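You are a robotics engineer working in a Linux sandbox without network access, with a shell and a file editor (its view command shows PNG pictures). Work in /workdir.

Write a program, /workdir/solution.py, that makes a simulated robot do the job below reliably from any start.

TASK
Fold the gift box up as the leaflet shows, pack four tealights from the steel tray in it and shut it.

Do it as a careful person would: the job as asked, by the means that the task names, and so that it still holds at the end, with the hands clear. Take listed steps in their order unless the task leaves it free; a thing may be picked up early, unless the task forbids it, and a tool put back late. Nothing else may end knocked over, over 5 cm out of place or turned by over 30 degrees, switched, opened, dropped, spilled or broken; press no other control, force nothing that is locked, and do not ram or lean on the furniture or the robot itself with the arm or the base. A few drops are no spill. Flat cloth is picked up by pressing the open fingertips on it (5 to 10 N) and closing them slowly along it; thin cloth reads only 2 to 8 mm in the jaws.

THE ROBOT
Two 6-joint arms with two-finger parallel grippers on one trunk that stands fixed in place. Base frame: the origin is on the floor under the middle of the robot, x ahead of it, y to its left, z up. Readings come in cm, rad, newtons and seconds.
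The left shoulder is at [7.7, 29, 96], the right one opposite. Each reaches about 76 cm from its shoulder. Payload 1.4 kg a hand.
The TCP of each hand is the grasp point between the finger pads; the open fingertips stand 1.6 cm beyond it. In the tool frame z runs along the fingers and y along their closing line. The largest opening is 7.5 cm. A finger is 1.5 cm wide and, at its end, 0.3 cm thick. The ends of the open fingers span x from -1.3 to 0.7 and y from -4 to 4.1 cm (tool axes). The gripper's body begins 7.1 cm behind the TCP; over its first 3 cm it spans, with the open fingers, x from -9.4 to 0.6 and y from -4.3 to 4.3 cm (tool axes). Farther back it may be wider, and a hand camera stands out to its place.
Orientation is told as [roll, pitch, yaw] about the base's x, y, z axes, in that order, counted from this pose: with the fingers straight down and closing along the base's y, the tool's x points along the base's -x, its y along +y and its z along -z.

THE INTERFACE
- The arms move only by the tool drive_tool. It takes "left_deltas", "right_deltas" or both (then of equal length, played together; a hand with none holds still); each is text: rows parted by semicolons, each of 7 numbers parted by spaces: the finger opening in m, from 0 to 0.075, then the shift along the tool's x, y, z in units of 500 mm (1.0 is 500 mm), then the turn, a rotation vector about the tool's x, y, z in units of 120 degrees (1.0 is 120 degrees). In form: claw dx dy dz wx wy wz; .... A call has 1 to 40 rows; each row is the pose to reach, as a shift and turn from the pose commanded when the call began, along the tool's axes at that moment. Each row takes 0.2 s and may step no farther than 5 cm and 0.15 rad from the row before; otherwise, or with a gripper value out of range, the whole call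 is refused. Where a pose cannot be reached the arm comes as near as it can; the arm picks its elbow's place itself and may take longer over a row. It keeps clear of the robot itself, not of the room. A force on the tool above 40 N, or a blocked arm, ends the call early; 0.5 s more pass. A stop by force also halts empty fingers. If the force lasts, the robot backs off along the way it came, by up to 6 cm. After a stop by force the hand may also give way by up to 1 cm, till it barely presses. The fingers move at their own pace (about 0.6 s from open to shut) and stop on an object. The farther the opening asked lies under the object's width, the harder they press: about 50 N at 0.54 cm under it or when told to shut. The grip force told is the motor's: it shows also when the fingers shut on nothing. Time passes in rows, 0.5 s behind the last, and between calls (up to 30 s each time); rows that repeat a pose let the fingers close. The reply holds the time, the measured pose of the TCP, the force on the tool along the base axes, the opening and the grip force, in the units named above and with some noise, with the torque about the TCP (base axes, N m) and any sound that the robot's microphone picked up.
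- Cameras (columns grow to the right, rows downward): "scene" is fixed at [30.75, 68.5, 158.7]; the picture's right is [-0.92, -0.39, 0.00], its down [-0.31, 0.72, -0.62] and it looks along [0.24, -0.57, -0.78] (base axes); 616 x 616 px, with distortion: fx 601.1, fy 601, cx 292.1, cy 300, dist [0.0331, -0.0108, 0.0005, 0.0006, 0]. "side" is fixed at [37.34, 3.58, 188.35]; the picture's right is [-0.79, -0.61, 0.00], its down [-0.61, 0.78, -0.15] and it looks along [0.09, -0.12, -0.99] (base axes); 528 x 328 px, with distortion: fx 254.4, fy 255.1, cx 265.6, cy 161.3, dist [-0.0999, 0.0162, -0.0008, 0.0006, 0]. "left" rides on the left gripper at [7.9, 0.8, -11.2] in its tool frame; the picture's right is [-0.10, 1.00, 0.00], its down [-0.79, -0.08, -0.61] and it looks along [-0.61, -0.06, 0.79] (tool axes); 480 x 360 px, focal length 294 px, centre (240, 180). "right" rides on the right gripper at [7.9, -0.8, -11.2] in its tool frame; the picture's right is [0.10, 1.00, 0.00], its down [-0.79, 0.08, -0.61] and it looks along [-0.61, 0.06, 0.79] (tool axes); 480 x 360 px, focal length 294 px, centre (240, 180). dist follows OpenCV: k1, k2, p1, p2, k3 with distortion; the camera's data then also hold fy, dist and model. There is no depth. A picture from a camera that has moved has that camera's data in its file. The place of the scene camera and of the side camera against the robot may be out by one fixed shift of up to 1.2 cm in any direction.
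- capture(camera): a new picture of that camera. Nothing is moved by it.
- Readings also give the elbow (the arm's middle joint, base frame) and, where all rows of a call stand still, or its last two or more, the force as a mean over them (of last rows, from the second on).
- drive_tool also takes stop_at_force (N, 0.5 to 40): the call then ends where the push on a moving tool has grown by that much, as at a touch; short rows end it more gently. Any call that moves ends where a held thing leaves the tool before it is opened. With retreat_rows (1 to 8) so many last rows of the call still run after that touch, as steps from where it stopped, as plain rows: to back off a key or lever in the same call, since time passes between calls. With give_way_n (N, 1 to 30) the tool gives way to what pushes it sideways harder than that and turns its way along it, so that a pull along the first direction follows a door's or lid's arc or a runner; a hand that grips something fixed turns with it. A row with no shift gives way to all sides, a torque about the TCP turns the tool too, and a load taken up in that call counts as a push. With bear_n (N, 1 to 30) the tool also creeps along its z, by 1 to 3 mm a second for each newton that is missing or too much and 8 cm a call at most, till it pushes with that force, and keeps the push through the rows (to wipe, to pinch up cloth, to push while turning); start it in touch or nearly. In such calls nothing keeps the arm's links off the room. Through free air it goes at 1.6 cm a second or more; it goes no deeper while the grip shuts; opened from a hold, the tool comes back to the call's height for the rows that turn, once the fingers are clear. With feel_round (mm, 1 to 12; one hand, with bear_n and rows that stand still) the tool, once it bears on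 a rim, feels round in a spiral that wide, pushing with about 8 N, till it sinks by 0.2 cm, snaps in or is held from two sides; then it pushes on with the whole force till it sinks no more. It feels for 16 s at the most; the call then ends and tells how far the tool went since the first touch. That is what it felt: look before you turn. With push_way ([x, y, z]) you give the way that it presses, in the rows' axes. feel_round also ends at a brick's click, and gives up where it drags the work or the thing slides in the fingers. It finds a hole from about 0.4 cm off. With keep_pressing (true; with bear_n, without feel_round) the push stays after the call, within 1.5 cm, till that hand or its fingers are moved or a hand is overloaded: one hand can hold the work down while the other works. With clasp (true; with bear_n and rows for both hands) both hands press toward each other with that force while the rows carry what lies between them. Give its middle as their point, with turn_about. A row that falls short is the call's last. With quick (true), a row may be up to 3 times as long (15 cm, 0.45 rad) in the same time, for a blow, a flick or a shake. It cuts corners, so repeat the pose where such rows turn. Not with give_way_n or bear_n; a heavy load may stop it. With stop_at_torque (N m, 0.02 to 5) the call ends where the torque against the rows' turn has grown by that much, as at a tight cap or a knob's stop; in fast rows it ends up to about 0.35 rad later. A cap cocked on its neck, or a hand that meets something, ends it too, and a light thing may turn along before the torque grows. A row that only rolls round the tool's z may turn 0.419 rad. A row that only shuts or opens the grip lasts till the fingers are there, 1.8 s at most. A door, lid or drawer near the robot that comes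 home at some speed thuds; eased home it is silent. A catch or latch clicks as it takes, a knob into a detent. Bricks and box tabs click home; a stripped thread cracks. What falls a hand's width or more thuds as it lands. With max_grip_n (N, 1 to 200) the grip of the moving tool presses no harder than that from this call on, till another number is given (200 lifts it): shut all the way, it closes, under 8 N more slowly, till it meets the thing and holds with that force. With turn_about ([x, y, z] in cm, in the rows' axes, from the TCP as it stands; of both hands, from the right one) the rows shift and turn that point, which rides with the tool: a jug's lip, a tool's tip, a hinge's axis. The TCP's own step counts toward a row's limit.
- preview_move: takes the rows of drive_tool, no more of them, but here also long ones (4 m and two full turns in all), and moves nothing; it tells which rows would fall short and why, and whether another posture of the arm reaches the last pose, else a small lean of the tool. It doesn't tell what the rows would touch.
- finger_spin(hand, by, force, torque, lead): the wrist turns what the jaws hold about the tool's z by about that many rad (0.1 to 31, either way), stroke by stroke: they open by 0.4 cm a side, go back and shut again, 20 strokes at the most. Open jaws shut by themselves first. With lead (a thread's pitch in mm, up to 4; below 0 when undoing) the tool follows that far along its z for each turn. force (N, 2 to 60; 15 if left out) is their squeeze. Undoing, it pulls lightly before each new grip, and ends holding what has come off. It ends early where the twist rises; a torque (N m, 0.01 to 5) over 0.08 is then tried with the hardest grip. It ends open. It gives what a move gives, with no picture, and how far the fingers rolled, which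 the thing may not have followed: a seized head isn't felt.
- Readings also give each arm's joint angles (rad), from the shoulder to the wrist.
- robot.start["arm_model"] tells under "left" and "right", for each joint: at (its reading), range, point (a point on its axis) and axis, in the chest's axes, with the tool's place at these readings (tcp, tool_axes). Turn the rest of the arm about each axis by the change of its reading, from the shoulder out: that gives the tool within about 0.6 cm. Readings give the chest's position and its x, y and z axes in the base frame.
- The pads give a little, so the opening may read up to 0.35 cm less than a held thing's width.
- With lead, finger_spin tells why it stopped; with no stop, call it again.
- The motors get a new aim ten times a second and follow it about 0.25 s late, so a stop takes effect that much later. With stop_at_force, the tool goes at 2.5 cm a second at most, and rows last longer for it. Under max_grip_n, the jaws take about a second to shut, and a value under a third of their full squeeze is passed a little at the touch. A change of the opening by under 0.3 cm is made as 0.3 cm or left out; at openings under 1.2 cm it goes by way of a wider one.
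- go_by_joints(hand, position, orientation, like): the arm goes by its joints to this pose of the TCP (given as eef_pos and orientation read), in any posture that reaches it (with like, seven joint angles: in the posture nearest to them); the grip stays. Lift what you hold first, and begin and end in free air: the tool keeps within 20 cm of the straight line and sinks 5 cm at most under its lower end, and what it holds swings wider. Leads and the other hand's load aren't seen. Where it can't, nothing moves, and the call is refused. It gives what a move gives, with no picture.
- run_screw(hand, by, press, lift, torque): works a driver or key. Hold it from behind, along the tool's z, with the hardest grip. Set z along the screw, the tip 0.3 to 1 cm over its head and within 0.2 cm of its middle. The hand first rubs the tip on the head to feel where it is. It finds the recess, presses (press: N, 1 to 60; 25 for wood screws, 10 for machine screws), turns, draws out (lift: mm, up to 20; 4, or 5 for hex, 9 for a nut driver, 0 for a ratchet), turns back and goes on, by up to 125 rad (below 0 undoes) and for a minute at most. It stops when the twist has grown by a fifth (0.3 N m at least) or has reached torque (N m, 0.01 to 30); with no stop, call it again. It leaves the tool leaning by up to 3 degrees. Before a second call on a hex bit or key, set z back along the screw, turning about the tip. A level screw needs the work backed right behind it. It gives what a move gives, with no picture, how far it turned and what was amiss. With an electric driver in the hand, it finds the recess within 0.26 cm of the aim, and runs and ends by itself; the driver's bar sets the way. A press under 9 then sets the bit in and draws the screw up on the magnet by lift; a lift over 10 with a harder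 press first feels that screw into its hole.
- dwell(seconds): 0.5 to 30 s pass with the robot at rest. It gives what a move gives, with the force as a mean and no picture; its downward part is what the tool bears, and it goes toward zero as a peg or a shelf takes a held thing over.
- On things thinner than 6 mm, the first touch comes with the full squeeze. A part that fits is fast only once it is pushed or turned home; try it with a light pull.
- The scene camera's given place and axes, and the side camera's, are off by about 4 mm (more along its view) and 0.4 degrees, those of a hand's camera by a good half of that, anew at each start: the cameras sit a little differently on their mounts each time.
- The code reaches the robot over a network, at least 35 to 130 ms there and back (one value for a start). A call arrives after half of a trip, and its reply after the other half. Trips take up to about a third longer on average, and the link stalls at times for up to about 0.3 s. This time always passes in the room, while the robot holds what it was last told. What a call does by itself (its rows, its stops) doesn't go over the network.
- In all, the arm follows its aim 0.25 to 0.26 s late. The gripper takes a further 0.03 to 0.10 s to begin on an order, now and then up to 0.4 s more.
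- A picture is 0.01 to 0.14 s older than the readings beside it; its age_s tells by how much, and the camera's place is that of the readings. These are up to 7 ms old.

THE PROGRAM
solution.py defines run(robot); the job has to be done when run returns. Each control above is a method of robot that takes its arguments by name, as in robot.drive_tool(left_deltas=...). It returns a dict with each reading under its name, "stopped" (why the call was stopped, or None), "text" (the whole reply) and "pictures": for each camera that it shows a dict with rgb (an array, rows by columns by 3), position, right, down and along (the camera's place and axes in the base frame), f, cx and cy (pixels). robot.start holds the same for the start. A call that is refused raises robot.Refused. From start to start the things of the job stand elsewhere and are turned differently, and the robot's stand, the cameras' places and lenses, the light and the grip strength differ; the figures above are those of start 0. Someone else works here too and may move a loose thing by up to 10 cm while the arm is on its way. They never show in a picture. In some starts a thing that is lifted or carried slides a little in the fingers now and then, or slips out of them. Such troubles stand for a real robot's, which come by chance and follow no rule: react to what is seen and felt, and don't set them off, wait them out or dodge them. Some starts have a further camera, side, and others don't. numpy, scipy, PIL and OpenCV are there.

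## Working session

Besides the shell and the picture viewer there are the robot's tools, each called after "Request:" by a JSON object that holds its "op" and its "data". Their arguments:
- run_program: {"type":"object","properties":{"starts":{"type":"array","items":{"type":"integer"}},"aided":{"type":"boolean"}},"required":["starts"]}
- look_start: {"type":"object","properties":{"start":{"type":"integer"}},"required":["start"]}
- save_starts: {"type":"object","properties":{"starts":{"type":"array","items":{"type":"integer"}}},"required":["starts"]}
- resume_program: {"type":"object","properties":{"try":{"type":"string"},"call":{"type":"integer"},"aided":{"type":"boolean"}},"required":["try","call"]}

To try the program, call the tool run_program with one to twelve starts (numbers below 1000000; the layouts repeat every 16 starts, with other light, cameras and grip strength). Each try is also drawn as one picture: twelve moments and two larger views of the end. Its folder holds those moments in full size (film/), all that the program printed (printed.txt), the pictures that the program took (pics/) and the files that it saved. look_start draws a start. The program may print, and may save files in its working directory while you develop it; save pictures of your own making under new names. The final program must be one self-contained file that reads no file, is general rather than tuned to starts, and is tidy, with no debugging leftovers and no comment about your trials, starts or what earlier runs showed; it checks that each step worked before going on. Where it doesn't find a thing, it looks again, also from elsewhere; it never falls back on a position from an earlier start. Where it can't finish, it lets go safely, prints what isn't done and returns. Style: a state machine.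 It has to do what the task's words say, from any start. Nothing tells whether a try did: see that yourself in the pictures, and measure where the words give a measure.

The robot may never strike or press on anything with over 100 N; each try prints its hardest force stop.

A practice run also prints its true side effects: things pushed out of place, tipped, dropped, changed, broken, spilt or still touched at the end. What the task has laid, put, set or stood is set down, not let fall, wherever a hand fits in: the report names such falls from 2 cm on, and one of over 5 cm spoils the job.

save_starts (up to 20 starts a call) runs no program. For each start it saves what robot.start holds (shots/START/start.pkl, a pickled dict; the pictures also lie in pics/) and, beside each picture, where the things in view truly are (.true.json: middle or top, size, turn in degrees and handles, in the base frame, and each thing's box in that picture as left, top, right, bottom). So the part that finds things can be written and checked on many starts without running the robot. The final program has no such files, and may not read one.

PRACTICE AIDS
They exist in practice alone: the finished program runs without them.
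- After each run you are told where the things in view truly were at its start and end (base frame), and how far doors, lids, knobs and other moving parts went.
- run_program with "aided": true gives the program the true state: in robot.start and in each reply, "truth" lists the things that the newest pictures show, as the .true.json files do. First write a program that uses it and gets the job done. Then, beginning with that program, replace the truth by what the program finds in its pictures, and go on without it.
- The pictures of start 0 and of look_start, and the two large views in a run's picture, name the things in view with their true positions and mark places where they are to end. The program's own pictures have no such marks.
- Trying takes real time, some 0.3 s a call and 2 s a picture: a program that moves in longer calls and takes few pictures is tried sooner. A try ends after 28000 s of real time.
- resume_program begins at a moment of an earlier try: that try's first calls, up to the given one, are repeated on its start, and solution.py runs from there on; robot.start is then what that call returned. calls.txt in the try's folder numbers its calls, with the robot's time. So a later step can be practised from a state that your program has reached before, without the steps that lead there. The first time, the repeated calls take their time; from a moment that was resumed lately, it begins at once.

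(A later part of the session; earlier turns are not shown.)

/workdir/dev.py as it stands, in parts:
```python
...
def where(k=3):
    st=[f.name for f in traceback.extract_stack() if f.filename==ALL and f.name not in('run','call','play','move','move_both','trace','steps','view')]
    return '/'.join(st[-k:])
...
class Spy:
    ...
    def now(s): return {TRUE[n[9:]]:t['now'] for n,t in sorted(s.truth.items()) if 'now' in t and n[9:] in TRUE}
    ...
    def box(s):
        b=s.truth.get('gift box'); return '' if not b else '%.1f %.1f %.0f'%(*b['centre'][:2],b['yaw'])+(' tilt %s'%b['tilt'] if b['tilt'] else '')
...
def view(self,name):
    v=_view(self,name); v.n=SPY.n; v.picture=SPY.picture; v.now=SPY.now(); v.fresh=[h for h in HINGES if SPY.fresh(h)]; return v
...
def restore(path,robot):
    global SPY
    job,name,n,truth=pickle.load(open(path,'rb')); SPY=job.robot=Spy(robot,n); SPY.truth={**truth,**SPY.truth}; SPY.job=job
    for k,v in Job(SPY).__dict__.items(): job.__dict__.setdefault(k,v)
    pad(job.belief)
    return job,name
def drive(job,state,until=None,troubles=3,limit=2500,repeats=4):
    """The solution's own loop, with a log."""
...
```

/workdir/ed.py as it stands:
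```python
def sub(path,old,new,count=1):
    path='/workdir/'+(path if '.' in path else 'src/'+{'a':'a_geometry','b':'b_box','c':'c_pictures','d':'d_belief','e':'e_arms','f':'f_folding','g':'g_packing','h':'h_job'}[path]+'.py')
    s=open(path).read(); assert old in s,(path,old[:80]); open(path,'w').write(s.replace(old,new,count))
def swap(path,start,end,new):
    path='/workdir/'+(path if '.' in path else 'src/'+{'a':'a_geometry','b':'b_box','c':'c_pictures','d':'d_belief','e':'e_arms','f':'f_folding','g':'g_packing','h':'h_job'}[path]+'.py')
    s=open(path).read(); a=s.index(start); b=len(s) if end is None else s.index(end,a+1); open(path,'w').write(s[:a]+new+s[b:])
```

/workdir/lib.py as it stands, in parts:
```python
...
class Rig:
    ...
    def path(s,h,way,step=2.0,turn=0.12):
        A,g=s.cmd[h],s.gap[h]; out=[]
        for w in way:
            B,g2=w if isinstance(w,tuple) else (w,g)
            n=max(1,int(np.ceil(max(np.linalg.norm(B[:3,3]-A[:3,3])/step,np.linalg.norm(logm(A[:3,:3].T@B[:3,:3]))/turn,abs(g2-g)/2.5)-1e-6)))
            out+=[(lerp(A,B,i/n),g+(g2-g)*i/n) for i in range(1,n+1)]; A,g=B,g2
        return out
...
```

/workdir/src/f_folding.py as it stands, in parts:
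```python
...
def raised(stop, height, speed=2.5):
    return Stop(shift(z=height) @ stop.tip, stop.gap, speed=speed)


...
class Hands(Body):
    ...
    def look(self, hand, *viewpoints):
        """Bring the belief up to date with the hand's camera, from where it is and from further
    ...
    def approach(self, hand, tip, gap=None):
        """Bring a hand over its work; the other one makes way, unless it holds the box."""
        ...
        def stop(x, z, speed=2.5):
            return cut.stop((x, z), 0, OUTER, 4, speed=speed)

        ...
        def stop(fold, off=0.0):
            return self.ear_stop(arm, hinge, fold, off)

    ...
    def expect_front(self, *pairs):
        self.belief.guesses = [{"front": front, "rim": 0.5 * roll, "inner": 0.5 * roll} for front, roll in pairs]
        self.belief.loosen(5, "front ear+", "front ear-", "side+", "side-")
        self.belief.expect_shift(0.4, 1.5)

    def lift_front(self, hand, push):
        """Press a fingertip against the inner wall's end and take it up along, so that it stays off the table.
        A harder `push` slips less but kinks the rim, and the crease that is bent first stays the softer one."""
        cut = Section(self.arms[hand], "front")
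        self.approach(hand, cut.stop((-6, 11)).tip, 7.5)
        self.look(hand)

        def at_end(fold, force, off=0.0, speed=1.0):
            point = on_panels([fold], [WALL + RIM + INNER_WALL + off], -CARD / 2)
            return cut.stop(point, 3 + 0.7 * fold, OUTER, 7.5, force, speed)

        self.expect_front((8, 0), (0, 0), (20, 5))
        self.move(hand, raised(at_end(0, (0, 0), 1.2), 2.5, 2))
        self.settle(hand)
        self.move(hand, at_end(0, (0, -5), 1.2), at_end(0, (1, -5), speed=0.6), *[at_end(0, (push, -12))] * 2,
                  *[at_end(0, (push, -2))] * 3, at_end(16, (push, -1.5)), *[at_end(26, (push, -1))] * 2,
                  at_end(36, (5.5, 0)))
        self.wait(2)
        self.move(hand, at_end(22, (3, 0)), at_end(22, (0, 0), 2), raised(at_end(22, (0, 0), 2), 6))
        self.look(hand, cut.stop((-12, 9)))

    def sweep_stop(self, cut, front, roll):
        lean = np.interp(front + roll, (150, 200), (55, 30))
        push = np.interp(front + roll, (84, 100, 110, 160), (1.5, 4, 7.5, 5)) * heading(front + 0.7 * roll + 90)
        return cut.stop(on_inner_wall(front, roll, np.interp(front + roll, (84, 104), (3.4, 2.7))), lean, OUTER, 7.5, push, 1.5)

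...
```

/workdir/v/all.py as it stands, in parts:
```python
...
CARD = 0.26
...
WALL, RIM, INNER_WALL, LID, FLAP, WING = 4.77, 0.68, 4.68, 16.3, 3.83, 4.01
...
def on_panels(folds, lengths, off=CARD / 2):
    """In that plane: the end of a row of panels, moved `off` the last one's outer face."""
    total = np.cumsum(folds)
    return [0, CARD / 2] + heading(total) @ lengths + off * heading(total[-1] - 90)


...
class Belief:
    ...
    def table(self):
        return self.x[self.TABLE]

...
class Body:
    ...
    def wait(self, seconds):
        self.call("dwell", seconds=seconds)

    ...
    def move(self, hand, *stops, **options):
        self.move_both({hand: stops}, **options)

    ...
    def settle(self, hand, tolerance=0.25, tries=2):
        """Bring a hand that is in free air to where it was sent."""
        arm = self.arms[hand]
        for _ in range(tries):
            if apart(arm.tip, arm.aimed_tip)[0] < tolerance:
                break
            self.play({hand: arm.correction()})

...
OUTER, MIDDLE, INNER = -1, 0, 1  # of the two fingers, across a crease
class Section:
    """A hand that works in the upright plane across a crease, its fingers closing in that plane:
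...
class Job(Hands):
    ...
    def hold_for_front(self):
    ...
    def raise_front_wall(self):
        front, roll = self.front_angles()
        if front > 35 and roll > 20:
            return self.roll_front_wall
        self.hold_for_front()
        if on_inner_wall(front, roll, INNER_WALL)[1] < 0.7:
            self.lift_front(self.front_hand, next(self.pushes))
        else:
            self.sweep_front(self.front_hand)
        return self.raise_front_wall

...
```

```bash
cd /workdir && cat runs/113_start46/log.txt | cut -c1-120
```

```text
[227] look le 98/86 x1 box 0.7 -0.7 1 z0.4 | s+=89~2(88) fe+=90~1(90) be+=-12~2(-11) s-=89~1(88) fe-=88~1(88) be-=-12~2(
-- 3 ((8, 20), (14, 40), (16, 58)) 7
   light -1.05 out [-9.98 -0.91] lean 3.7 F [-3.1  6.9  5.6] | -0.0 0.0 -0.0 40.9 8.0 178
   (8, 20) out [-10.08  -0.39] lean 19.6 F [ 0.5  5.6 -2.4] | 1.1 0.0 -0.0 40.9 8.0 178
   (14, 40) out [-9.98  0.98] lean 38.6 F [-5.4  5.7  0.9] | 5.5 4.8 4.2 40.9 8.0 178
   (16, 58) out [-7.82  2.15] lean 61.3 F [-4.8 -2.6  1. ] | -0.0 0.5 0.6 40.9 8.0 178
   top out [-7.82  2.15] lean 61.3 F [-4.8 -2.6  1. ] | -0.0 0.5 0.6 40.9 8.0 178
   UNDER? out [-7.58  0.54] lean 59.8 F [-0.6 -0.1  0.9] | -0.0 0.5 0.6 40.9 8.0 178
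   out out [-12.08   3.09] lean 31.4 F [ 4.9  2.3 -1. ] | -0.0 0.5 0.6 40.9 8.0 178
-- 3 ((8, 8), (14, 14), (14, 35), (14, 58)) 7
   light -1.03 out [-9.9  -0.88] lean 3.9 F [-2.6  6.8  2.5] | -0.0 0.5 0.6 40.9 8.0 178
   (8, 8) out [-9.95 -0.49] lean 7.9 F [-0.6  5.9 -3.5] | 0.8 0.5 0.6 40.9 8.0 178
   (14, 14) out [-9.9   0.69] lean 13.6 F [-0.8  6.4 -3.3] | 5.0 3.5 2.9 40.9 8.0 178
   (14, 35) out [-8.89  1.32] lean 36.2 F [-6.   0.9  0.8] | 11.9 7.7 6.7 40.9 8.0 178
   (14, 58) out [-8.36  1.4 ] lean 59.9 F [-4.  -2.1 -0.1] | 12.5 7.2 6.5 40.9 8.0 178
   top out [-8.36  1.4 ] lean 59.9 F [-4.  -2.1 -0.1] | 13.1 7.2 6.5 40.9 8.0 178
   UNDER? out [-8.    0.22] lean 59.0 F [ 1.9  2.2 -0.9] | 8.4 5.3 4.8 40.9 8.0 178
   out out [-12.05   3.04] lean 31.5 F [ 5.   1.6 -0.5] | 0.8 1.0 1.1 40.9 8.0 178
-- 20 ((8, 30), (14, 45), (16, 58)) 7
   light -0.88 out [-9.93 -0.77] lean 20.4 F [-0.9  6.3  1.3] | 0.7 0.9 1.0 40.9 8.0 178
   (8, 30) out [-9.86  0.39] lean 29.5 F [-5.1  3.6  2.2] | 6.1 3.5 2.9 40.9 8.0 178
   (14, 45) out [-8.09  1.64] lean 47.7 F [-5.1 -1.4  0.3] | 15.8 8.1 6.9 40.9 8.0 178
   (16, 58) out [-8.12  1.87] lean 59.9 F [-4.4 -2.5  1. ] | 15.4 7.6 6.7 40.9 8.0 178
   top out [-8.12  1.87] lean 59.9 F [-4.4 -2.5  1. ] | 15.8 7.6 6.7 40.9 8.0 178
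   UNDER? out [-7.99  0.63] lean 59.0 F [ 0.9  2.9 -0.7] | 11.1 5.4 4.9 40.9 8.0 178
   out out [-12.17   3.09] lean 30.8 F [ 5.1  1.1 -1.3] | 3.2 1.2 1.2 40.9 8.0 178
-- 35 ((8, 45), (14, 58), (16, 58)) 7
   light -0.98 out [-8.88 -0.48] lean 37.5 F [1.6 2.7 0.2] | 8.7 3.1 2.5 41.0 8.1 178
   (8, 45) out [-8.29  0.66] lean 48.1 F [-4.7 -1.6  0.7] | 13.3 5.6 4.8 41.0 8.1 178
   (14, 58) out [-8.24  1.61] lean 60.2 F [-4.3 -2.7  0.1] | 15.3 6.0 5.1 41.0 8.1 178
   (16, 58) out [-8.04  1.92] lean 60.7 F [ 4.3  2.8 -4. ] | 15.8 6.1 5.1 41.0 8.1 178
   top out [-8.04  1.92] lean 60.7 F [ 4.3  2.8 -4. ] | 15.8 6.2 5.1 41.0 8.1 178
   UNDER? out [-7.79  0.3 ] lean 59.3 F [ 2.2  1.9 -0.3] | 10.4 4.9 4.5 41.0 8.1 178
   out out [-12.09   3.13] lean 31.6 F [ 5.3  1.9 -1.8] | 3.8 1.2 1.3 41.0 8.1 178
-- 3 ((6, 25), (8, 58), (14, 58)) 7
   light -1.02 out [-9.98 -0.89] lean 3.7 F [-2.   5.6  5.7] | 1.2 1.2 1.3 41.0 8.1 178
   (6, 25) out [-9.97 -0.32] lean 24.4 F [-3.9  5.3  0.3] | 3.7 1.2 1.3 41.0 8.1 178
   (8, 58) out [-9.11  0.32] lean 58.8 F [-5.3  0.2  1.7] | 8.8 3.0 2.5 41.0 8.1 178
   (14, 58) out [-8.12  1.37] lean 61.1 F [ 3.8  3.1 -4.4] | 13.3 5.1 4.3 41.0 8.1 178
   top out [-8.12  1.37] lean 61.1 F [ 3.8  3.1 -4.4] | 13.3 5.1 4.3 41.0 8.1 178
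   UNDER? out [-7.71 -0.13] lean 59.7 F [ 3.   3.2 -2.4] | 8.5 3.9 3.6 41.0 8.1 178
   out out [-12.     2.98] lean 31.4 F [ 5.9  1.5 -0.7] | 3.8 1.2 1.3 41.0 8.1 178
-- 20 ((8, 30), (14, 45), (16, 58)) 5
   light -0.98 out [-9.93 -0.79] lean 20.2 F [0.  3.5 1.1] | 3.7 1.2 1.3 41.0 8.1 178
   (8, 30) out [-9.82  0.19] lean 29.7 F [-5.7  3.2  1.1] | 7.8 2.4 1.9 41.0 8.1 178
   (14, 45) out [-8.98  1.31] lean 45.7 F [-5.1 -0.9  0.9] | 13.4 5.6 4.8 41.0 8.1 178
   (16, 58) out [-8.77  1.56] lean 59.1 F [-3.  -1.6  0.2] | 13.5 6.2 5.3 41.0 8.1 178
   top out [-8.77  1.56] lean 59.1 F [-3.  -1.6  0.2] | 13.7 6.2 5.3 41.0 8.1 178
   UNDER? out [-8.1   0.15] lean 58.5 F [0.  1.7 0.5] | 9.4 4.3 4.0 41.0 8.1 178
   out out [-12.4    3.01] lean 30.1 F [ 4.6  1.4 -1.1] | 3.8 1.2 1.3 41.0 8.1 178
-- 50 ((8, 55), (14, 58), (16, 58)) 7
   light -0.95 out [-8.57 -0.31] lean 52.2 F [-1.9  1.   1.5] | 8.8 2.7 2.1 41.0 8.1 178
   (8, 55) out [-8.11  0.76] lean 58.2 F [-4.9 -2.6  0.5] | 12.8 4.9 4.1 41.0 8.1 178
   (14, 58) out [-7.84  1.58] lean 60.9 F [-3.8 -3.1 -0.3] | 16.3 5.9 4.9 41.0 8.1 178
   (16, 58) out [-7.79  1.8 ] lean 60.9 F [ 3.   2.3 -3.9] | 16.4 5.9 4.9 41.0 8.1 178
   top out [-7.79  1.8 ] lean 60.9 F [ 3.   2.3 -3.9] | 16.4 5.9 4.9 41.0 8.1 178
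   UNDER? out [-7.65  0.38] lean 59.5 F [-0.5  0.2  0.4] | 11.1 4.9 4.5 41.0 8.1 178
   out out [-12.03   2.91] lean 31.5 F [ 5.1  1.6 -0.2] | 4.5 1.3 1.3 41.0 8.1 178
-- 3 ((8, 20), (14, 40), (16, 58)) 9
   light -1.05 out [-9.88 -0.85] lean 3.8 F [-2.1  7.5  2.5] | 1.8 1.2 1.3 41.0 8.1 178
   (8, 20) out [-9.91 -0.31] lean 19.6 F [-0.1  8.  -2.7] | 3.4 1.2 1.3 41.0 8.1 178
   (14, 40) out [-7.64  1.77] lean 44.0 F [-4.7  0.  -0.2] | 18.5 8.5 7.4 41.0 8.1 178
   (16, 58) out [-7.51  2.01] lean 61.5 F [-5.6 -2.1  0.1] | 19.3 6.1 4.9 41.0 8.1 178
   top out [-7.51  2.01] lean 61.5 F [-5.6 -2.1  0.1] | 19.4 6.1 4.9 41.0 8.1 178
   UNDER? out [-7.62  0.35] lean 59.5 F [-0.8  0.3  0.4] | 12.3 4.2 3.9 41.0 8.1 178
   out out [-12.07   2.91] lean 31.5 F [ 5.7  1.8 -1.6] | 6.5 1.3 1.3 41.0 8.1 178
```

```bash
cd /workdir && python - <<'EOF'
from ed import *
swap('f','    def lift_front(self, hand, push):','    def sweep_stop(','''    def lift_front(self, hand, push):
        """Press a fingertip against the inner wall's end, take it up along and roll the finger under it.
        Then bend the front wall's crease so far that the end stays off the table."""
        cut, level = Section(self.arms[hand], "front"), 0
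        self.approach(hand, cut.stop((-6, 11)).tip, 7.5)
        self.look(hand)

        def at_end(fold, force, lean=3, off=0.0, speed=1.0):
            point = on_panels([fold], [WALL + RIM + INNER_WALL + off]) + (0, level)
            return cut.stop(point, lean, OUTER, 7.5, force, speed)

        self.expect_front((12, 2), (0, 0), (5, 2), (20, 5))
        self.move(hand, raised(at_end(0, (0, 0), off=1.2), 2.5, 2))
        self.settle(hand)
        self.move(hand, at_end(0, (0, -5), off=1.2), *[at_end(0, (0, -13), off=1.2)] * 2)
        level = cut.where(OUTER)[1]
        self.move(hand, at_end(0, (1, -10), speed=0.6), *[at_end(0, (push, -10))] * 2, *[at_end(0, (push, -2))] * 3,
                  *[at_end(fold, (push, -1.5), lean) for fold, lean in ((8, 8), (14, 14), (14, 35), (14, 55))])
        self.move(hand, *[self.sweep_stop(cut, *pair) for pair in self.SWEEP_WAY[:2]])
        self.wait(2)
        self.move(hand, self.sweep_stop(cut, *self.SWEEP_WAY[0]), cut.stop((-12.5, 3), 45, OUTER, 7.5, speed=1.5))
        self.look(hand, cut.stop((-9, 9)), cut.stop((-12, 9)))

''')
EOF
cat ed.py; grep -n "def lift_front" -B2 -A28 src/f_folding.py | tail -12
cat > exp_lift2.py <<'EOF'
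import sys,os,glob; sys.path.insert(0,'/workdir')
import dev; from dev import *
CP={46:'109_start46/cp/222',39:'109_start39/cp/317',7:'107_start7/cp/208'}
def run(robot):
    job,name=dev.restore(glob.glob('/workdir/runs/'+CP[dev.START]+'_*')[0],robot)
    for a in job.arms.values(): a.__dict__.setdefault('astray',False)
    dev.drive(job,getattr(job,name),until='fold_back_ears',troubles=2,repeats=4)
EOF
cp exp_lift2.py solution.py; ls runs/109_start39/cp runs/107_start7/cp
```

```text
def sub(path,old,new,count=1):
    path='/workdir/'+(path if '.' in path else 'src/'+{'a':'a_geometry','b':'b_box','c':'c_pictures','d':'d_belief','e':'e_arms','f':'f_folding','g':'g_packing','h':'h_job'}[path]+'.py')
    s=open(path).read(); assert old in s,(path,old[:80]); open(path,'w').write(s.replace(old,new,count))
def swap(path,start,end,new):
    path='/workdir/'+(path if '.' in path else 'src/'+{'a':'a_geometry','b':'b_box','c':'c_pictures','d':'d_belief','e':'e_arms','f':'f_folding','g':'g_packing','h':'h_job'}[path]+'.py')
    s=open(path).read(); a=s.index(start); b=len(s) if end is None else s.index(end,a+1); open(path,'w').write(s[:a]+new+s[b:])
407-                  *[at_end(fold, (push, -1.5), lean) for fold, lean in ((8, 8), (14, 14), (14, 35), (14, 55))])
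408-        self.move(hand, *[self.sweep_stop(cut, *pair) for pair in self.SWEEP_WAY[:2]])
409-        self.wait(2)
410-        self.move(hand, self.sweep_stop(cut, *self.SWEEP_WAY[0]), cut.stop((-12.5, 3), 45, OUTER, 7.5, speed=1.5))
411-        self.look(hand, cut.stop((-9, 9)), cut.stop((-12, 9)))
412-
413-    def sweep_stop(self, cut, front, roll):
414-        lean = np.interp(front + roll, (150, 200), (55, 30))
415-        push = np.interp(front + roll, (84, 100, 110, 160), (1.5, 4, 7.5, 5)) * heading(front + 0.7 * roll + 90)
416-        return cut.stop(on_inner_wall(front, roll, np.interp(front + roll, (84, 104), (3.4, 2.7))), lean, OUTER, 7.5, push, 1.5)
417-
418-    def sweep_front(self, hand):
runs/107_start7/cp:
000_find_things.pkl
007_move_tray_aside.pkl
023_move_tray_aside.pkl
040_move_tray_aside.pkl
043_raise_first_side.pkl
074_raise_far_side.pkl
126_raise_near_side.pkl
154_fold_front_ears.pkl
208_raise_front_wall.pkl
221_raise_front_wall.pkl
232_raise_front_wall.pkl
245_raise_front_wall.pkl
257_raise_front_wall.pkl
269_raise_front_wall.pkl
282_raise_front_wall.pkl
294_raise_front_wall.pkl
307_raise_front_wall.pkl
331_raise_front_wall.pkl

runs/109_start39/cp:
000_find_things.pkl
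007_move_tray_aside.pkl
025_move_tray_aside.pkl
028_raise_first_side.pkl
100_raise_far_side.pkl
216_raise_near_side.pkl
252_fold_front_ears.pkl
317_raise_front_wall.pkl
331_raise_front_wall.pkl
343_raise_front_wall.pkl
356_raise_front_wall.pkl
369_raise_front_wall.pkl
381_raise_front_wall.pkl
392_raise_front_wall.pkl
404_raise_front_wall.pkl
415_raise_front_wall.pkl
426_raise_front_wall.pkl
437_raise_front_wall.pkl
462_raise_front_wall.pkl
462_roll_front_wall.pkl
490_fold_back_ears.pkl
490_roll_front_wall.pkl
547_raise_wings.pkl
641_raise_flap.pkl
659_raise_flap.pkl
706_pack.pkl
727_pack.pkl
742_pack.pkl
761_pack.pkl
776_pack.pkl
797_pack.pkl
818_pack.pkl
821_raise_lid.pkl
832_raise_lid.pkl
857_raise_lid.pkl
871_raise_lid.pkl
```

```bash
cd /workdir && python - <<'EOF'
from ed import *
sub('f','''        self.move(hand, self.sweep_stop(cut, *self.SWEEP_WAY[0]), cut.stop((-12.5, 3), 45, OUTER, 7.5, speed=1.5))
        self.look(hand, cut.stop((-9, 9)), cut.stop((-12, 9)))
''','''        self.move(hand, self.sweep_stop(cut, *self.SWEEP_WAY[0]), cut.stop((-12, 3), 45, OUTER, 7.5, speed=1.5),
                  cut.stop((-11.5, 10), 18, OUTER, 7.5))
        self.look(hand, cut.stop((-12, 9)))
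''')
sub('h','INNER_WALL)[1] < 0.7:','INNER_WALL)[1] < 1.0:')
EOF
```

```text
(no output)
```

Request:
{"op": "resume_program", "data": {"try": "runs/109_start46", "call": 222, "aided": true}}

```text
start 46: the program ran to its end; ended at 516 s after 82 calls; force stops 0; side effects: gift tray was pushed out of place; gift is still touched; picture: runs/114_start46/film.png
truly, at the start (base frame, cm): gift box middle [46.1, 42.2, 74.1], turned 170.0 degrees; tealight middle [47.8, -9.2, 75.4], turned 147.0 degrees; gift box inside top [46.1, 42.1, 74.3], turned 170.0 degrees; tealight middle [36.0, -12.3, 75.4], turned -153.0 degrees; tealight middle [42.8, -16.8, 75.4], turned -173.0 degrees; tealight middle [40.9, -4.8, 75.4], turned 167.0 degrees; gift box right back ear middle [33.9, 33.1, 74.1], turned to 0.0 degrees (shut 90.0, open 0.0); gift box back wall middle [44.3, 31.3, 74.1], turned to -0.0 degrees (shut 90.0, open 0.0); gift box right side middle [35.7, 44.0, 74.1], turned to 0.0 degrees (shut 90.0, open 0.0); gift box right lid wing middle [33.0, 22.2, 74.1], turned to 0.0 degrees (shut 90.0, open 0.0); gift box lid middle [42.5, 20.9, 74.1], turned to 0.0 degrees (shut 90.0, open 0.0); gift box left back ear middle [54.7, 29.6, 74.1], turned to 0.0 degrees (shut 90.0, open 0.0); gift box left side middle [56.6, 40.4, 74.1], turned to 0.0 degrees (shut 90.0, open 0.0); gift box right front ear middle [37.6, 55.1, 74.1], turned to -0.0 degrees (shut 90.0, open 0.0); gift box left lid wing middle [51.9, 19.0, 74.1], turned to 0.0 degrees (shut 90.0, open 0.0); gift box front wall middle [48.0, 53.1, 74.1], turned to -0.0 degrees (shut 90.0, open 0.0)
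truly, at the end (base frame, cm): gift box middle [40.9, 8.3, 74.1], turned 178.0 degrees; tealight middle [46.1, -35.1, 75.4], turned 179.0 degrees; gift box inside top [40.9, 8.2, 74.3], turned 178.0 degrees; tealight middle [37.8, -44.0, 75.4], turned -121.0 degrees; tealight middle [46.0, -44.1, 75.4], turned -141.0 degrees; tealight middle [37.9, -35.0, 75.4], turned -161.0 degrees; gift box back wall middle [40.5, -2.7, 74.1], turned to 0.0 degrees (shut 90.0, open 0.0); gift box right back ear middle [31.8, -2.4, 76.5], turned to -11.4 degrees (shut 90.0, open 0.0); gift box right side middle [32.7, 8.6, 76.6], turned to 88.8 degrees (shut 90.0, open 0.0); gift box left back ear middle [49.3, -2.9, 76.5], turned to -12.2 degrees (shut 90.0, open 0.0); gift box wall top middle [41.1, 16.7, 79.0], turned to 81.1 degrees (shut 90.0, open 0.0); gift box left side middle [49.1, 8.1, 76.6], turned to 88.8 degrees (shut 90.0, open 0.0); gift box front wall middle [41.1, 17.0, 76.6], turned to 89.5 degrees (shut 90.0, open 0.0); gift box inner wall middle [41.1, 16.3, 76.7], turned to 97.9 degrees (shut 90.0, open 0.0); gift box lid middle [40.2, -13.3, 74.1], turned to -0.0 degrees (shut 90.0, open 0.0); gift box right front ear middle [35.8, 16.8, 76.6], turned to 89.6 degrees (shut 90.0, open 0.0)
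truly, parts that move: gift box right back ear turns from 90 (shut) to 0 (open) degrees: 0 at the start, -11.4 to 0 on the way, -11.4 at the end; gift box back wall turns from 90 (shut) to 0 (open) degrees: -0 at the start, -0 to 0.5 on the way, 0 at the end; gift box right side turns from 90 (shut) to 0 (open) degrees: 0 at the start, 0 to 90 on the way, 88.8 at the end; gift box right lid wing turns from 90 (shut) to 0 (open) degrees: 0 at the start, 0 to 0.2 on the way, 0.2 at the end; gift box lid turns from 90 (shut) to 0 (open) degrees: 0 at the start, 0 to 0 on the way, -0 at the end; gift box left back ear turns from 90 (shut) to 0 (open) degrees: 0 at the start, -12.2 to 0 on the way, -12.2 at the end; gift box left side turns from 90 (shut) to 0 (open) degrees: 0 at the start, 0 to 90 on the way, 88.8 at the end; gift box right front ear turns from 90 (shut) to 0 (open) degrees: -0 at the start, -0 to 91.9 on the way, 89.6 at the end
```

```bash
cd /workdir && cat runs/114_start46/log.txt | cut -c1-160; grep lift_front runs/114_start46/trace.txt | cut -c1-160
```

```text
== raise_front_wall (call 222, t 405, real 0)
[227] lift_front le 98/86 x1 box 0.7 -0.7 1 z0.4 | s+=89~2(88) fe+=90~1(90) be+=-12~2(-11) s-=89~1(88) fe-=88~1(88) be-=-12~2(-12)
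[236] lift_front le 225/210 x4 box 0.4 -0.3 1 z0.3 |
== raise_front_wall (call 236, t 427, real 30)
[240] lift_front le 99/94 x1 box 0.4 -0.3 1 z0.3 |
[251] lift_front le 214/217 x4 box 0.4 -0.3 1 z0.3 | fr=14~2(16)
== raise_front_wall (call 251, t 450, real 60)
[255] sweep_front le 96/91 x1 box 0.4 -0.3 1 z0.3 |
[276] sweep_front le 174/203 x12 box 0.2 -0.3 1 z0.3 | fr=53~2(50) rim=24~6(47)* in=26~5(2)*
== raise_front_wall (call 276, t 481, real 101)
== roll_front_wall (call 276, t 481, real 101)
[279] tuck_front le 117/123 x2 box 0.3 -0.5 1 z0.3 | rim=24~6(47)* in=25~5(2)*
   [294] roll_front_wall/tuck_front !! ['stopped in row 2 (left hand): the held thing left the tool']
   [298] roll_front_wall/tuck_front !! ['heard: click, click']
[304] tuck_front le 173/150 x1 box 0.4 -0.5 1 z0.3 | fr=90~1(90) rim=91~8(81) in=90~8(98)
== roll_front_wall (call 304, t 516, real 150)
END fold_back_ears call 304 t 516 real 150 bk=0 fr=90 in=98 be-=-12 fe-=90 w-=0 s-=89 lid=-0 fl=0 be+=-11 fe+=90 w+=0 s+=89 rim=81 | 40.9 8.3 178
[226] 410 lift_front/approach l -0.1,-14.7,10.9 err -0.1,-0.0,-0.1 g7.5 N0 F6 | 
[228] 412 raise_front_wall/lift_front l 0.1,-16.2,2.9 err 0.1,0.0,0.2 g7.5 N0 F2 | 
[229] 414 raise_front_wall/lift_front l 0.9,-16.3,-0.8 err 0.9,-0.1,-1.0 g7.5 N0 F8 | 
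[230] 418 raise_front_wall/lift_front l 0.1,-14.6,5.3 err 0.1,1.8,0.7 g7.5 N0 F6 | 
[231] 420 raise_front_wall/lift_front l 0.2,-12.8,9.5 err 0.2,0.7,0.9 g7.5 N0 F5 | 
[232] 423 lift_front/wait dwell | 
[233] 425 raise_front_wall/lift_front l -0.2,-16.0,11.2 err -0.2,0.6,0.0 g7.5 N0 F2 | 
[235] 427 lift_front/look l 0.2,-20.2,9.2 err 0.2,0.5,0.2 g0.0 N42 F2 | 
[239] 431 lift_front/approach l 0.1,-14.6,11.1 err 0.1,0.1,0.1 g7.5 N0 F5 | 
[241] 433 raise_front_wall/lift_front l 0.3,-16.3,2.8 err 0.3,-0.1,0.1 g7.5 N0 F2 | 
[242] 434 lift_front/settle l -0.4,-16.2,2.7 err -0.4,-0.0,0.0 g7.5 N0 F1 | 
[243] 434 lift_front/settle l -0.1,-16.3,2.7 err -0.1,-0.0,0.1 g7.5 N0 F1 | 
[244] 436 raise_front_wall/lift_front l 1.0,-16.3,-0.8 err 1.0,-0.0,-1.0 g7.5 N0 F8 | 
[245] 441 raise_front_wall/lift_front l 0.3,-15.1,4.5 err 0.3,1.2,-0.0 g7.5 N1 F5 | fr=11 in=6 rim=6
[246] 443 raise_front_wall/lift_front l 0.1,-13.2,8.4 err 0.1,0.4,-0.2 g7.5 N1 F6 | fr=35 in=7 rim=8 | 40.9 8.1 178
[247] 446 lift_front/wait dwell | 
[248] 448 raise_front_wall/lift_front l -0.0,-16.2,11.3 err -0.0,0.4,0.2 g7.5 N0 F2 | fr=16 in=1 rim=1
[250] 450 lift_front/look l 0.3,-20.4,9.2 err 0.3,0.3,0.2 g0.0 N37 F3 | 
```

```bash
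cd /workdir && cat > exp_lift.py <<'EOF'
import sys,os,glob; sys.path.insert(0,'/workdir')
import dev; from dev import *
CP={46:'109_start46/cp/222',39:'109_start39/cp/317',7:'107_start7/cp/208'}
def run(robot):
    job,name=dev.restore(glob.glob('/workdir/runs/'+CP[dev.START]+'_*')[0],robot); spy=job.robot
    for a in job.arms.values(): a.__dict__.setdefault('astray',False)
    self=job; hand=job.front_hand; arm=job.arms[hand]; ims=[]
    job.hold_for_front()
    cut=Section(arm,'front'); self.approach(hand,cut.stop((-6,11)).tip,7.5); self.look(hand)
    def st(tag,pic=False):
        if pic: ims.append(self.view(hand).rgb[60:260,:,::-1])
        n=spy.now(); print('  ',tag,'out',cut.where(OUTER),'lean %.1f'%cut.lean,'F',np.array(spy.last[hand+'_force']),'| %.1f %.1f %.1f'%(n['front'],n['rim'],n['inner']),spy.box())
    level=0; push=7
    def at_end(fold,force,lean=3,off=0.0,speed=1.0):
        point=on_panels([fold],[WALL+RIM+INNER_WALL+off],CARD/2)
        return cut.stop(point+(0,level),lean,OUTER,7.5,force,speed)
    self.move(hand,raised(at_end(0,(0,0),off=1.2),2.5,2)); self.settle(hand)
    self.move(hand,at_end(0,(0,-5),off=1.2),*[at_end(0,(0,-13),off=1.2)]*2)
    level=cut.where(OUTER)[1]
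    self.move(hand,at_end(0,(1,-10),speed=0.6),*[at_end(0,(push,-10))]*2,*[at_end(0,(push,-2))]*3); st('light %.2f'%level)
    for fold,lean in ((8,5),(16,8),(22,10)):
        self.move(hand,at_end(fold,(push,-1.5),lean)); st((fold,lean),True)
    self.wait(2); st('waited')
    for fold,lean,f in ((14,10,5),(7,10,3),(3,10,2)):
        self.move(hand,at_end(fold,(f,-1.5),lean)); st((fold,lean,f))
    self.move(hand,at_end(3,(0,0),10,1.2)); st('off',True)
    self.move(hand,at_end(3,(0,0),40,1.2),*[at_end(0,(0,-10),40,1.2)]*2); st('down',True)
    self.move(hand,at_end(0,(1,-10),40,speed=0.6),*[at_end(0,(push,-8),40)]*2); st('wedge',True)
    self.move(hand,*[at_end(0,(push,-2),45)]*2); st('light')
    self.move(hand,at_end(8,(push,-1.5),55)); st('UNDER?',True)
    ims+= [ims[-1]*0]*(-len(ims)%4)
    cv2.imwrite('/workdir/v/m%d.png'%dev.START,np.vstack([np.hstack(ims[i:i+4]) for i in range(0,len(ims),4)]))
EOF
cp exp_lift.py solution.py
```

```text
(no output)
```

Request:
{"op": "resume_program", "data": {"try": "runs/109_start46", "call": 222, "aided": true}}

```text
start 46: the program ran to its end; ended at 435 s after 28 calls; force stops 0; side effects: gift tray was pushed out of place; gift is still touched; gift inner is still touched; picture: runs/115_start46/film.png
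truly, at the start (base frame, cm): gift box middle [46.1, 42.2, 74.1], turned 170.0 degrees; tealight middle [47.8, -9.2, 75.4], turned 147.0 degrees; gift box inside top [46.1, 42.1, 74.3], turned 170.0 degrees; tealight middle [36.0, -12.3, 75.4], turned -153.0 degrees; tealight middle [42.8, -16.8, 75.4], turned -173.0 degrees; tealight middle [40.9, -4.8, 75.4], turned 167.0 degrees; gift box right back ear middle [33.9, 33.1, 74.1], turned to 0.0 degrees (shut 90.0, open 0.0); gift box back wall middle [44.3, 31.3, 74.1], turned to -0.0 degrees (shut 90.0, open 0.0); gift box right side middle [35.7, 44.0, 74.1], turned to 0.0 degrees (shut 90.0, open 0.0); gift box right lid wing middle [33.0, 22.2, 74.1], turned to 0.0 degrees (shut 90.0, open 0.0); gift box lid middle [42.5, 20.9, 74.1], turned to 0.0 degrees (shut 90.0, open 0.0); gift box left back ear middle [54.7, 29.6, 74.1], turned to 0.0 degrees (shut 90.0, open 0.0); gift box left side middle [56.6, 40.4, 74.1], turned to 0.0 degrees (shut 90.0, open 0.0); gift box right front ear middle [37.6, 55.1, 74.1], turned to -0.0 degrees (shut 90.0, open 0.0); gift box left lid wing middle [51.9, 19.0, 74.1], turned to 0.0 degrees (shut 90.0, open 0.0); gift box front wall middle [48.0, 53.1, 74.1], turned to -0.0 degrees (shut 90.0, open 0.0)
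truly, at the end (base frame, cm): gift box middle [40.9, 8.0, 74.1], turned 178.0 degrees; tealight middle [46.1, -35.1, 75.4], turned 179.0 degrees; gift box inside top [40.9, 7.8, 74.3], turned 178.0 degrees; tealight middle [37.8, -44.0, 75.4], turned -121.0 degrees; tealight middle [46.0, -44.1, 75.4], turned -141.0 degrees; tealight middle [37.9, -35.0, 75.4], turned -161.0 degrees; gift box inner wall middle [41.4, 24.2, 76.2], turned to 4.8 degrees (shut 90.0, open 0.0); gift box back wall middle [40.5, -3.1, 74.1], turned to 0.0 degrees (shut 90.0, open 0.0); gift box wall top middle [41.4, 21.7, 75.2], turned to 5.7 degrees (shut 90.0, open 0.0); gift box front wall middle [41.3, 19.0, 74.6], turned to 11.2 degrees (shut 90.0, open 0.0); gift box right back ear middle [31.8, -2.7, 76.5], turned to -11.4 degrees (shut 90.0, open 0.0); gift box right front ear middle [35.9, 16.5, 76.6], turned to 90.0 degrees (shut 90.0, open 0.0); gift box left front ear middle [46.5, 16.2, 76.6], turned to 88.3 degrees (shut 90.0, open 0.0); gift box right side middle [32.7, 8.3, 76.6], turned to 88.4 degrees (shut 90.0, open 0.0); gift box left back ear middle [49.3, -3.3, 76.5], turned to -12.2 degrees (shut 90.0, open 0.0); gift box left side middle [49.1, 7.7, 76.6], turned to 88.3 degrees (shut 90.0, open 0.0)
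truly, parts that move: gift box right back ear turns from 90 (shut) to 0 (open) degrees: 0 at the start, -11.4 to 0 on the way, -11.4 at the end; gift box back wall turns from 90 (shut) to 0 (open) degrees: -0 at the start, -0 to -0 on the way, 0 at the end; gift box right side turns from 90 (shut) to 0 (open) degrees: 0 at the start, 0 to 88.4 on the way, 88.4 at the end; gift box right lid wing turns from 90 (shut) to 0 (open) degrees: 0 at the start, 0 to 0.2 on the way, 0.2 at the end; gift box lid turns from 90 (shut) to 0 (open) degrees: 0 at the start, 0 to 0 on the way, -0 at the end; gift box left back ear turns from 90 (shut) to 0 (open) degrees: 0 at the start, -12.2 to 0 on the way, -12.2 at the end; gift box left side turns from 90 (shut) to 0 (open) degrees: 0 at the start, 0 to 88.3 on the way, 88.3 at the end; gift box right front ear turns from 90 (shut) to 0 (open) degrees: -0 at the start, -0 to 90 on the way, 90 at the end
```

```bash
cd /workdir && cat runs/115_start46/log.txt | cut -c1-120
```

```text
[227] look le 93/86 x1 box 0.7 -0.7 1 z0.4 | s+=89~2(88) fe+=90~1(90) be+=-12~2(-11) s-=89~1(88) fe-=88~1(88) be-=-12~2(
   light -0.99 out [-9.83 -0.82] lean 3.8 F [-2.1  5.6  2.5] | -0.0 0.0 -0.0 40.9 8.0 178
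   (8, 5) out [-9.89 -0.24] lean 5.1 F [-1.6  6.6 -3. ] | 2.2 0.4 0.0 40.9 8.0 178
   (16, 8) out [-9.69  1.36] lean 7.9 F [-0.3  6.8 -2.4] | 6.4 5.6 4.9 40.9 8.0 178
   (22, 10) out [-9.34  2.43] lean 9.8 F [-1.3  6.2 -2.1] | 9.4 9.3 8.4 40.9 8.0 178
   waited out [-9.31  2.51] lean 10.2 F [ 0.3  5.7 -2.6] | 9.7 9.3 8.4 40.9 8.0 178
   (14, 10, 5) out [-9.67  1.57] lean 10.1 F [-0.3  3.3  3.3] | 7.1 7.2 6.8 40.9 8.0 178
   (7, 10, 3) out [-10.06   0.16] lean 10.0 F [-0.9  2.   2.4] | 3.1 3.0 2.9 40.9 8.0 178
   (3, 10, 2) out [-10.13  -0.38] lean 9.9 F [-0.6  1.9  2.6] | 1.3 1.7 1.7 40.9 8.0 178
   off out [-11.36  -0.21] lean 9.9 F [ 0.5 -0.5 -1.1] | 1.1 1.3 1.4 40.9 8.0 178
   down out [-12.13  -1.06] lean 37.7 F [-2.5 -1.  11.8] | 1.1 1.3 1.4 40.9 8.0 178
   wedge out [-9.87 -0.81] lean 39.6 F [0.9 4.1 3.7] | 2.2 1.5 1.5 40.9 8.0 178
   light out [-8.83 -0.64] lean 47.8 F [-3.3 -0.2  0.8] | 6.3 3.1 2.5 40.9 8.0 178
   UNDER? out [-8.35  0.69] lean 57.7 F [-4.3 -1.8  0.6] | 11.1 5.6 4.7 40.9 8.0 178
```

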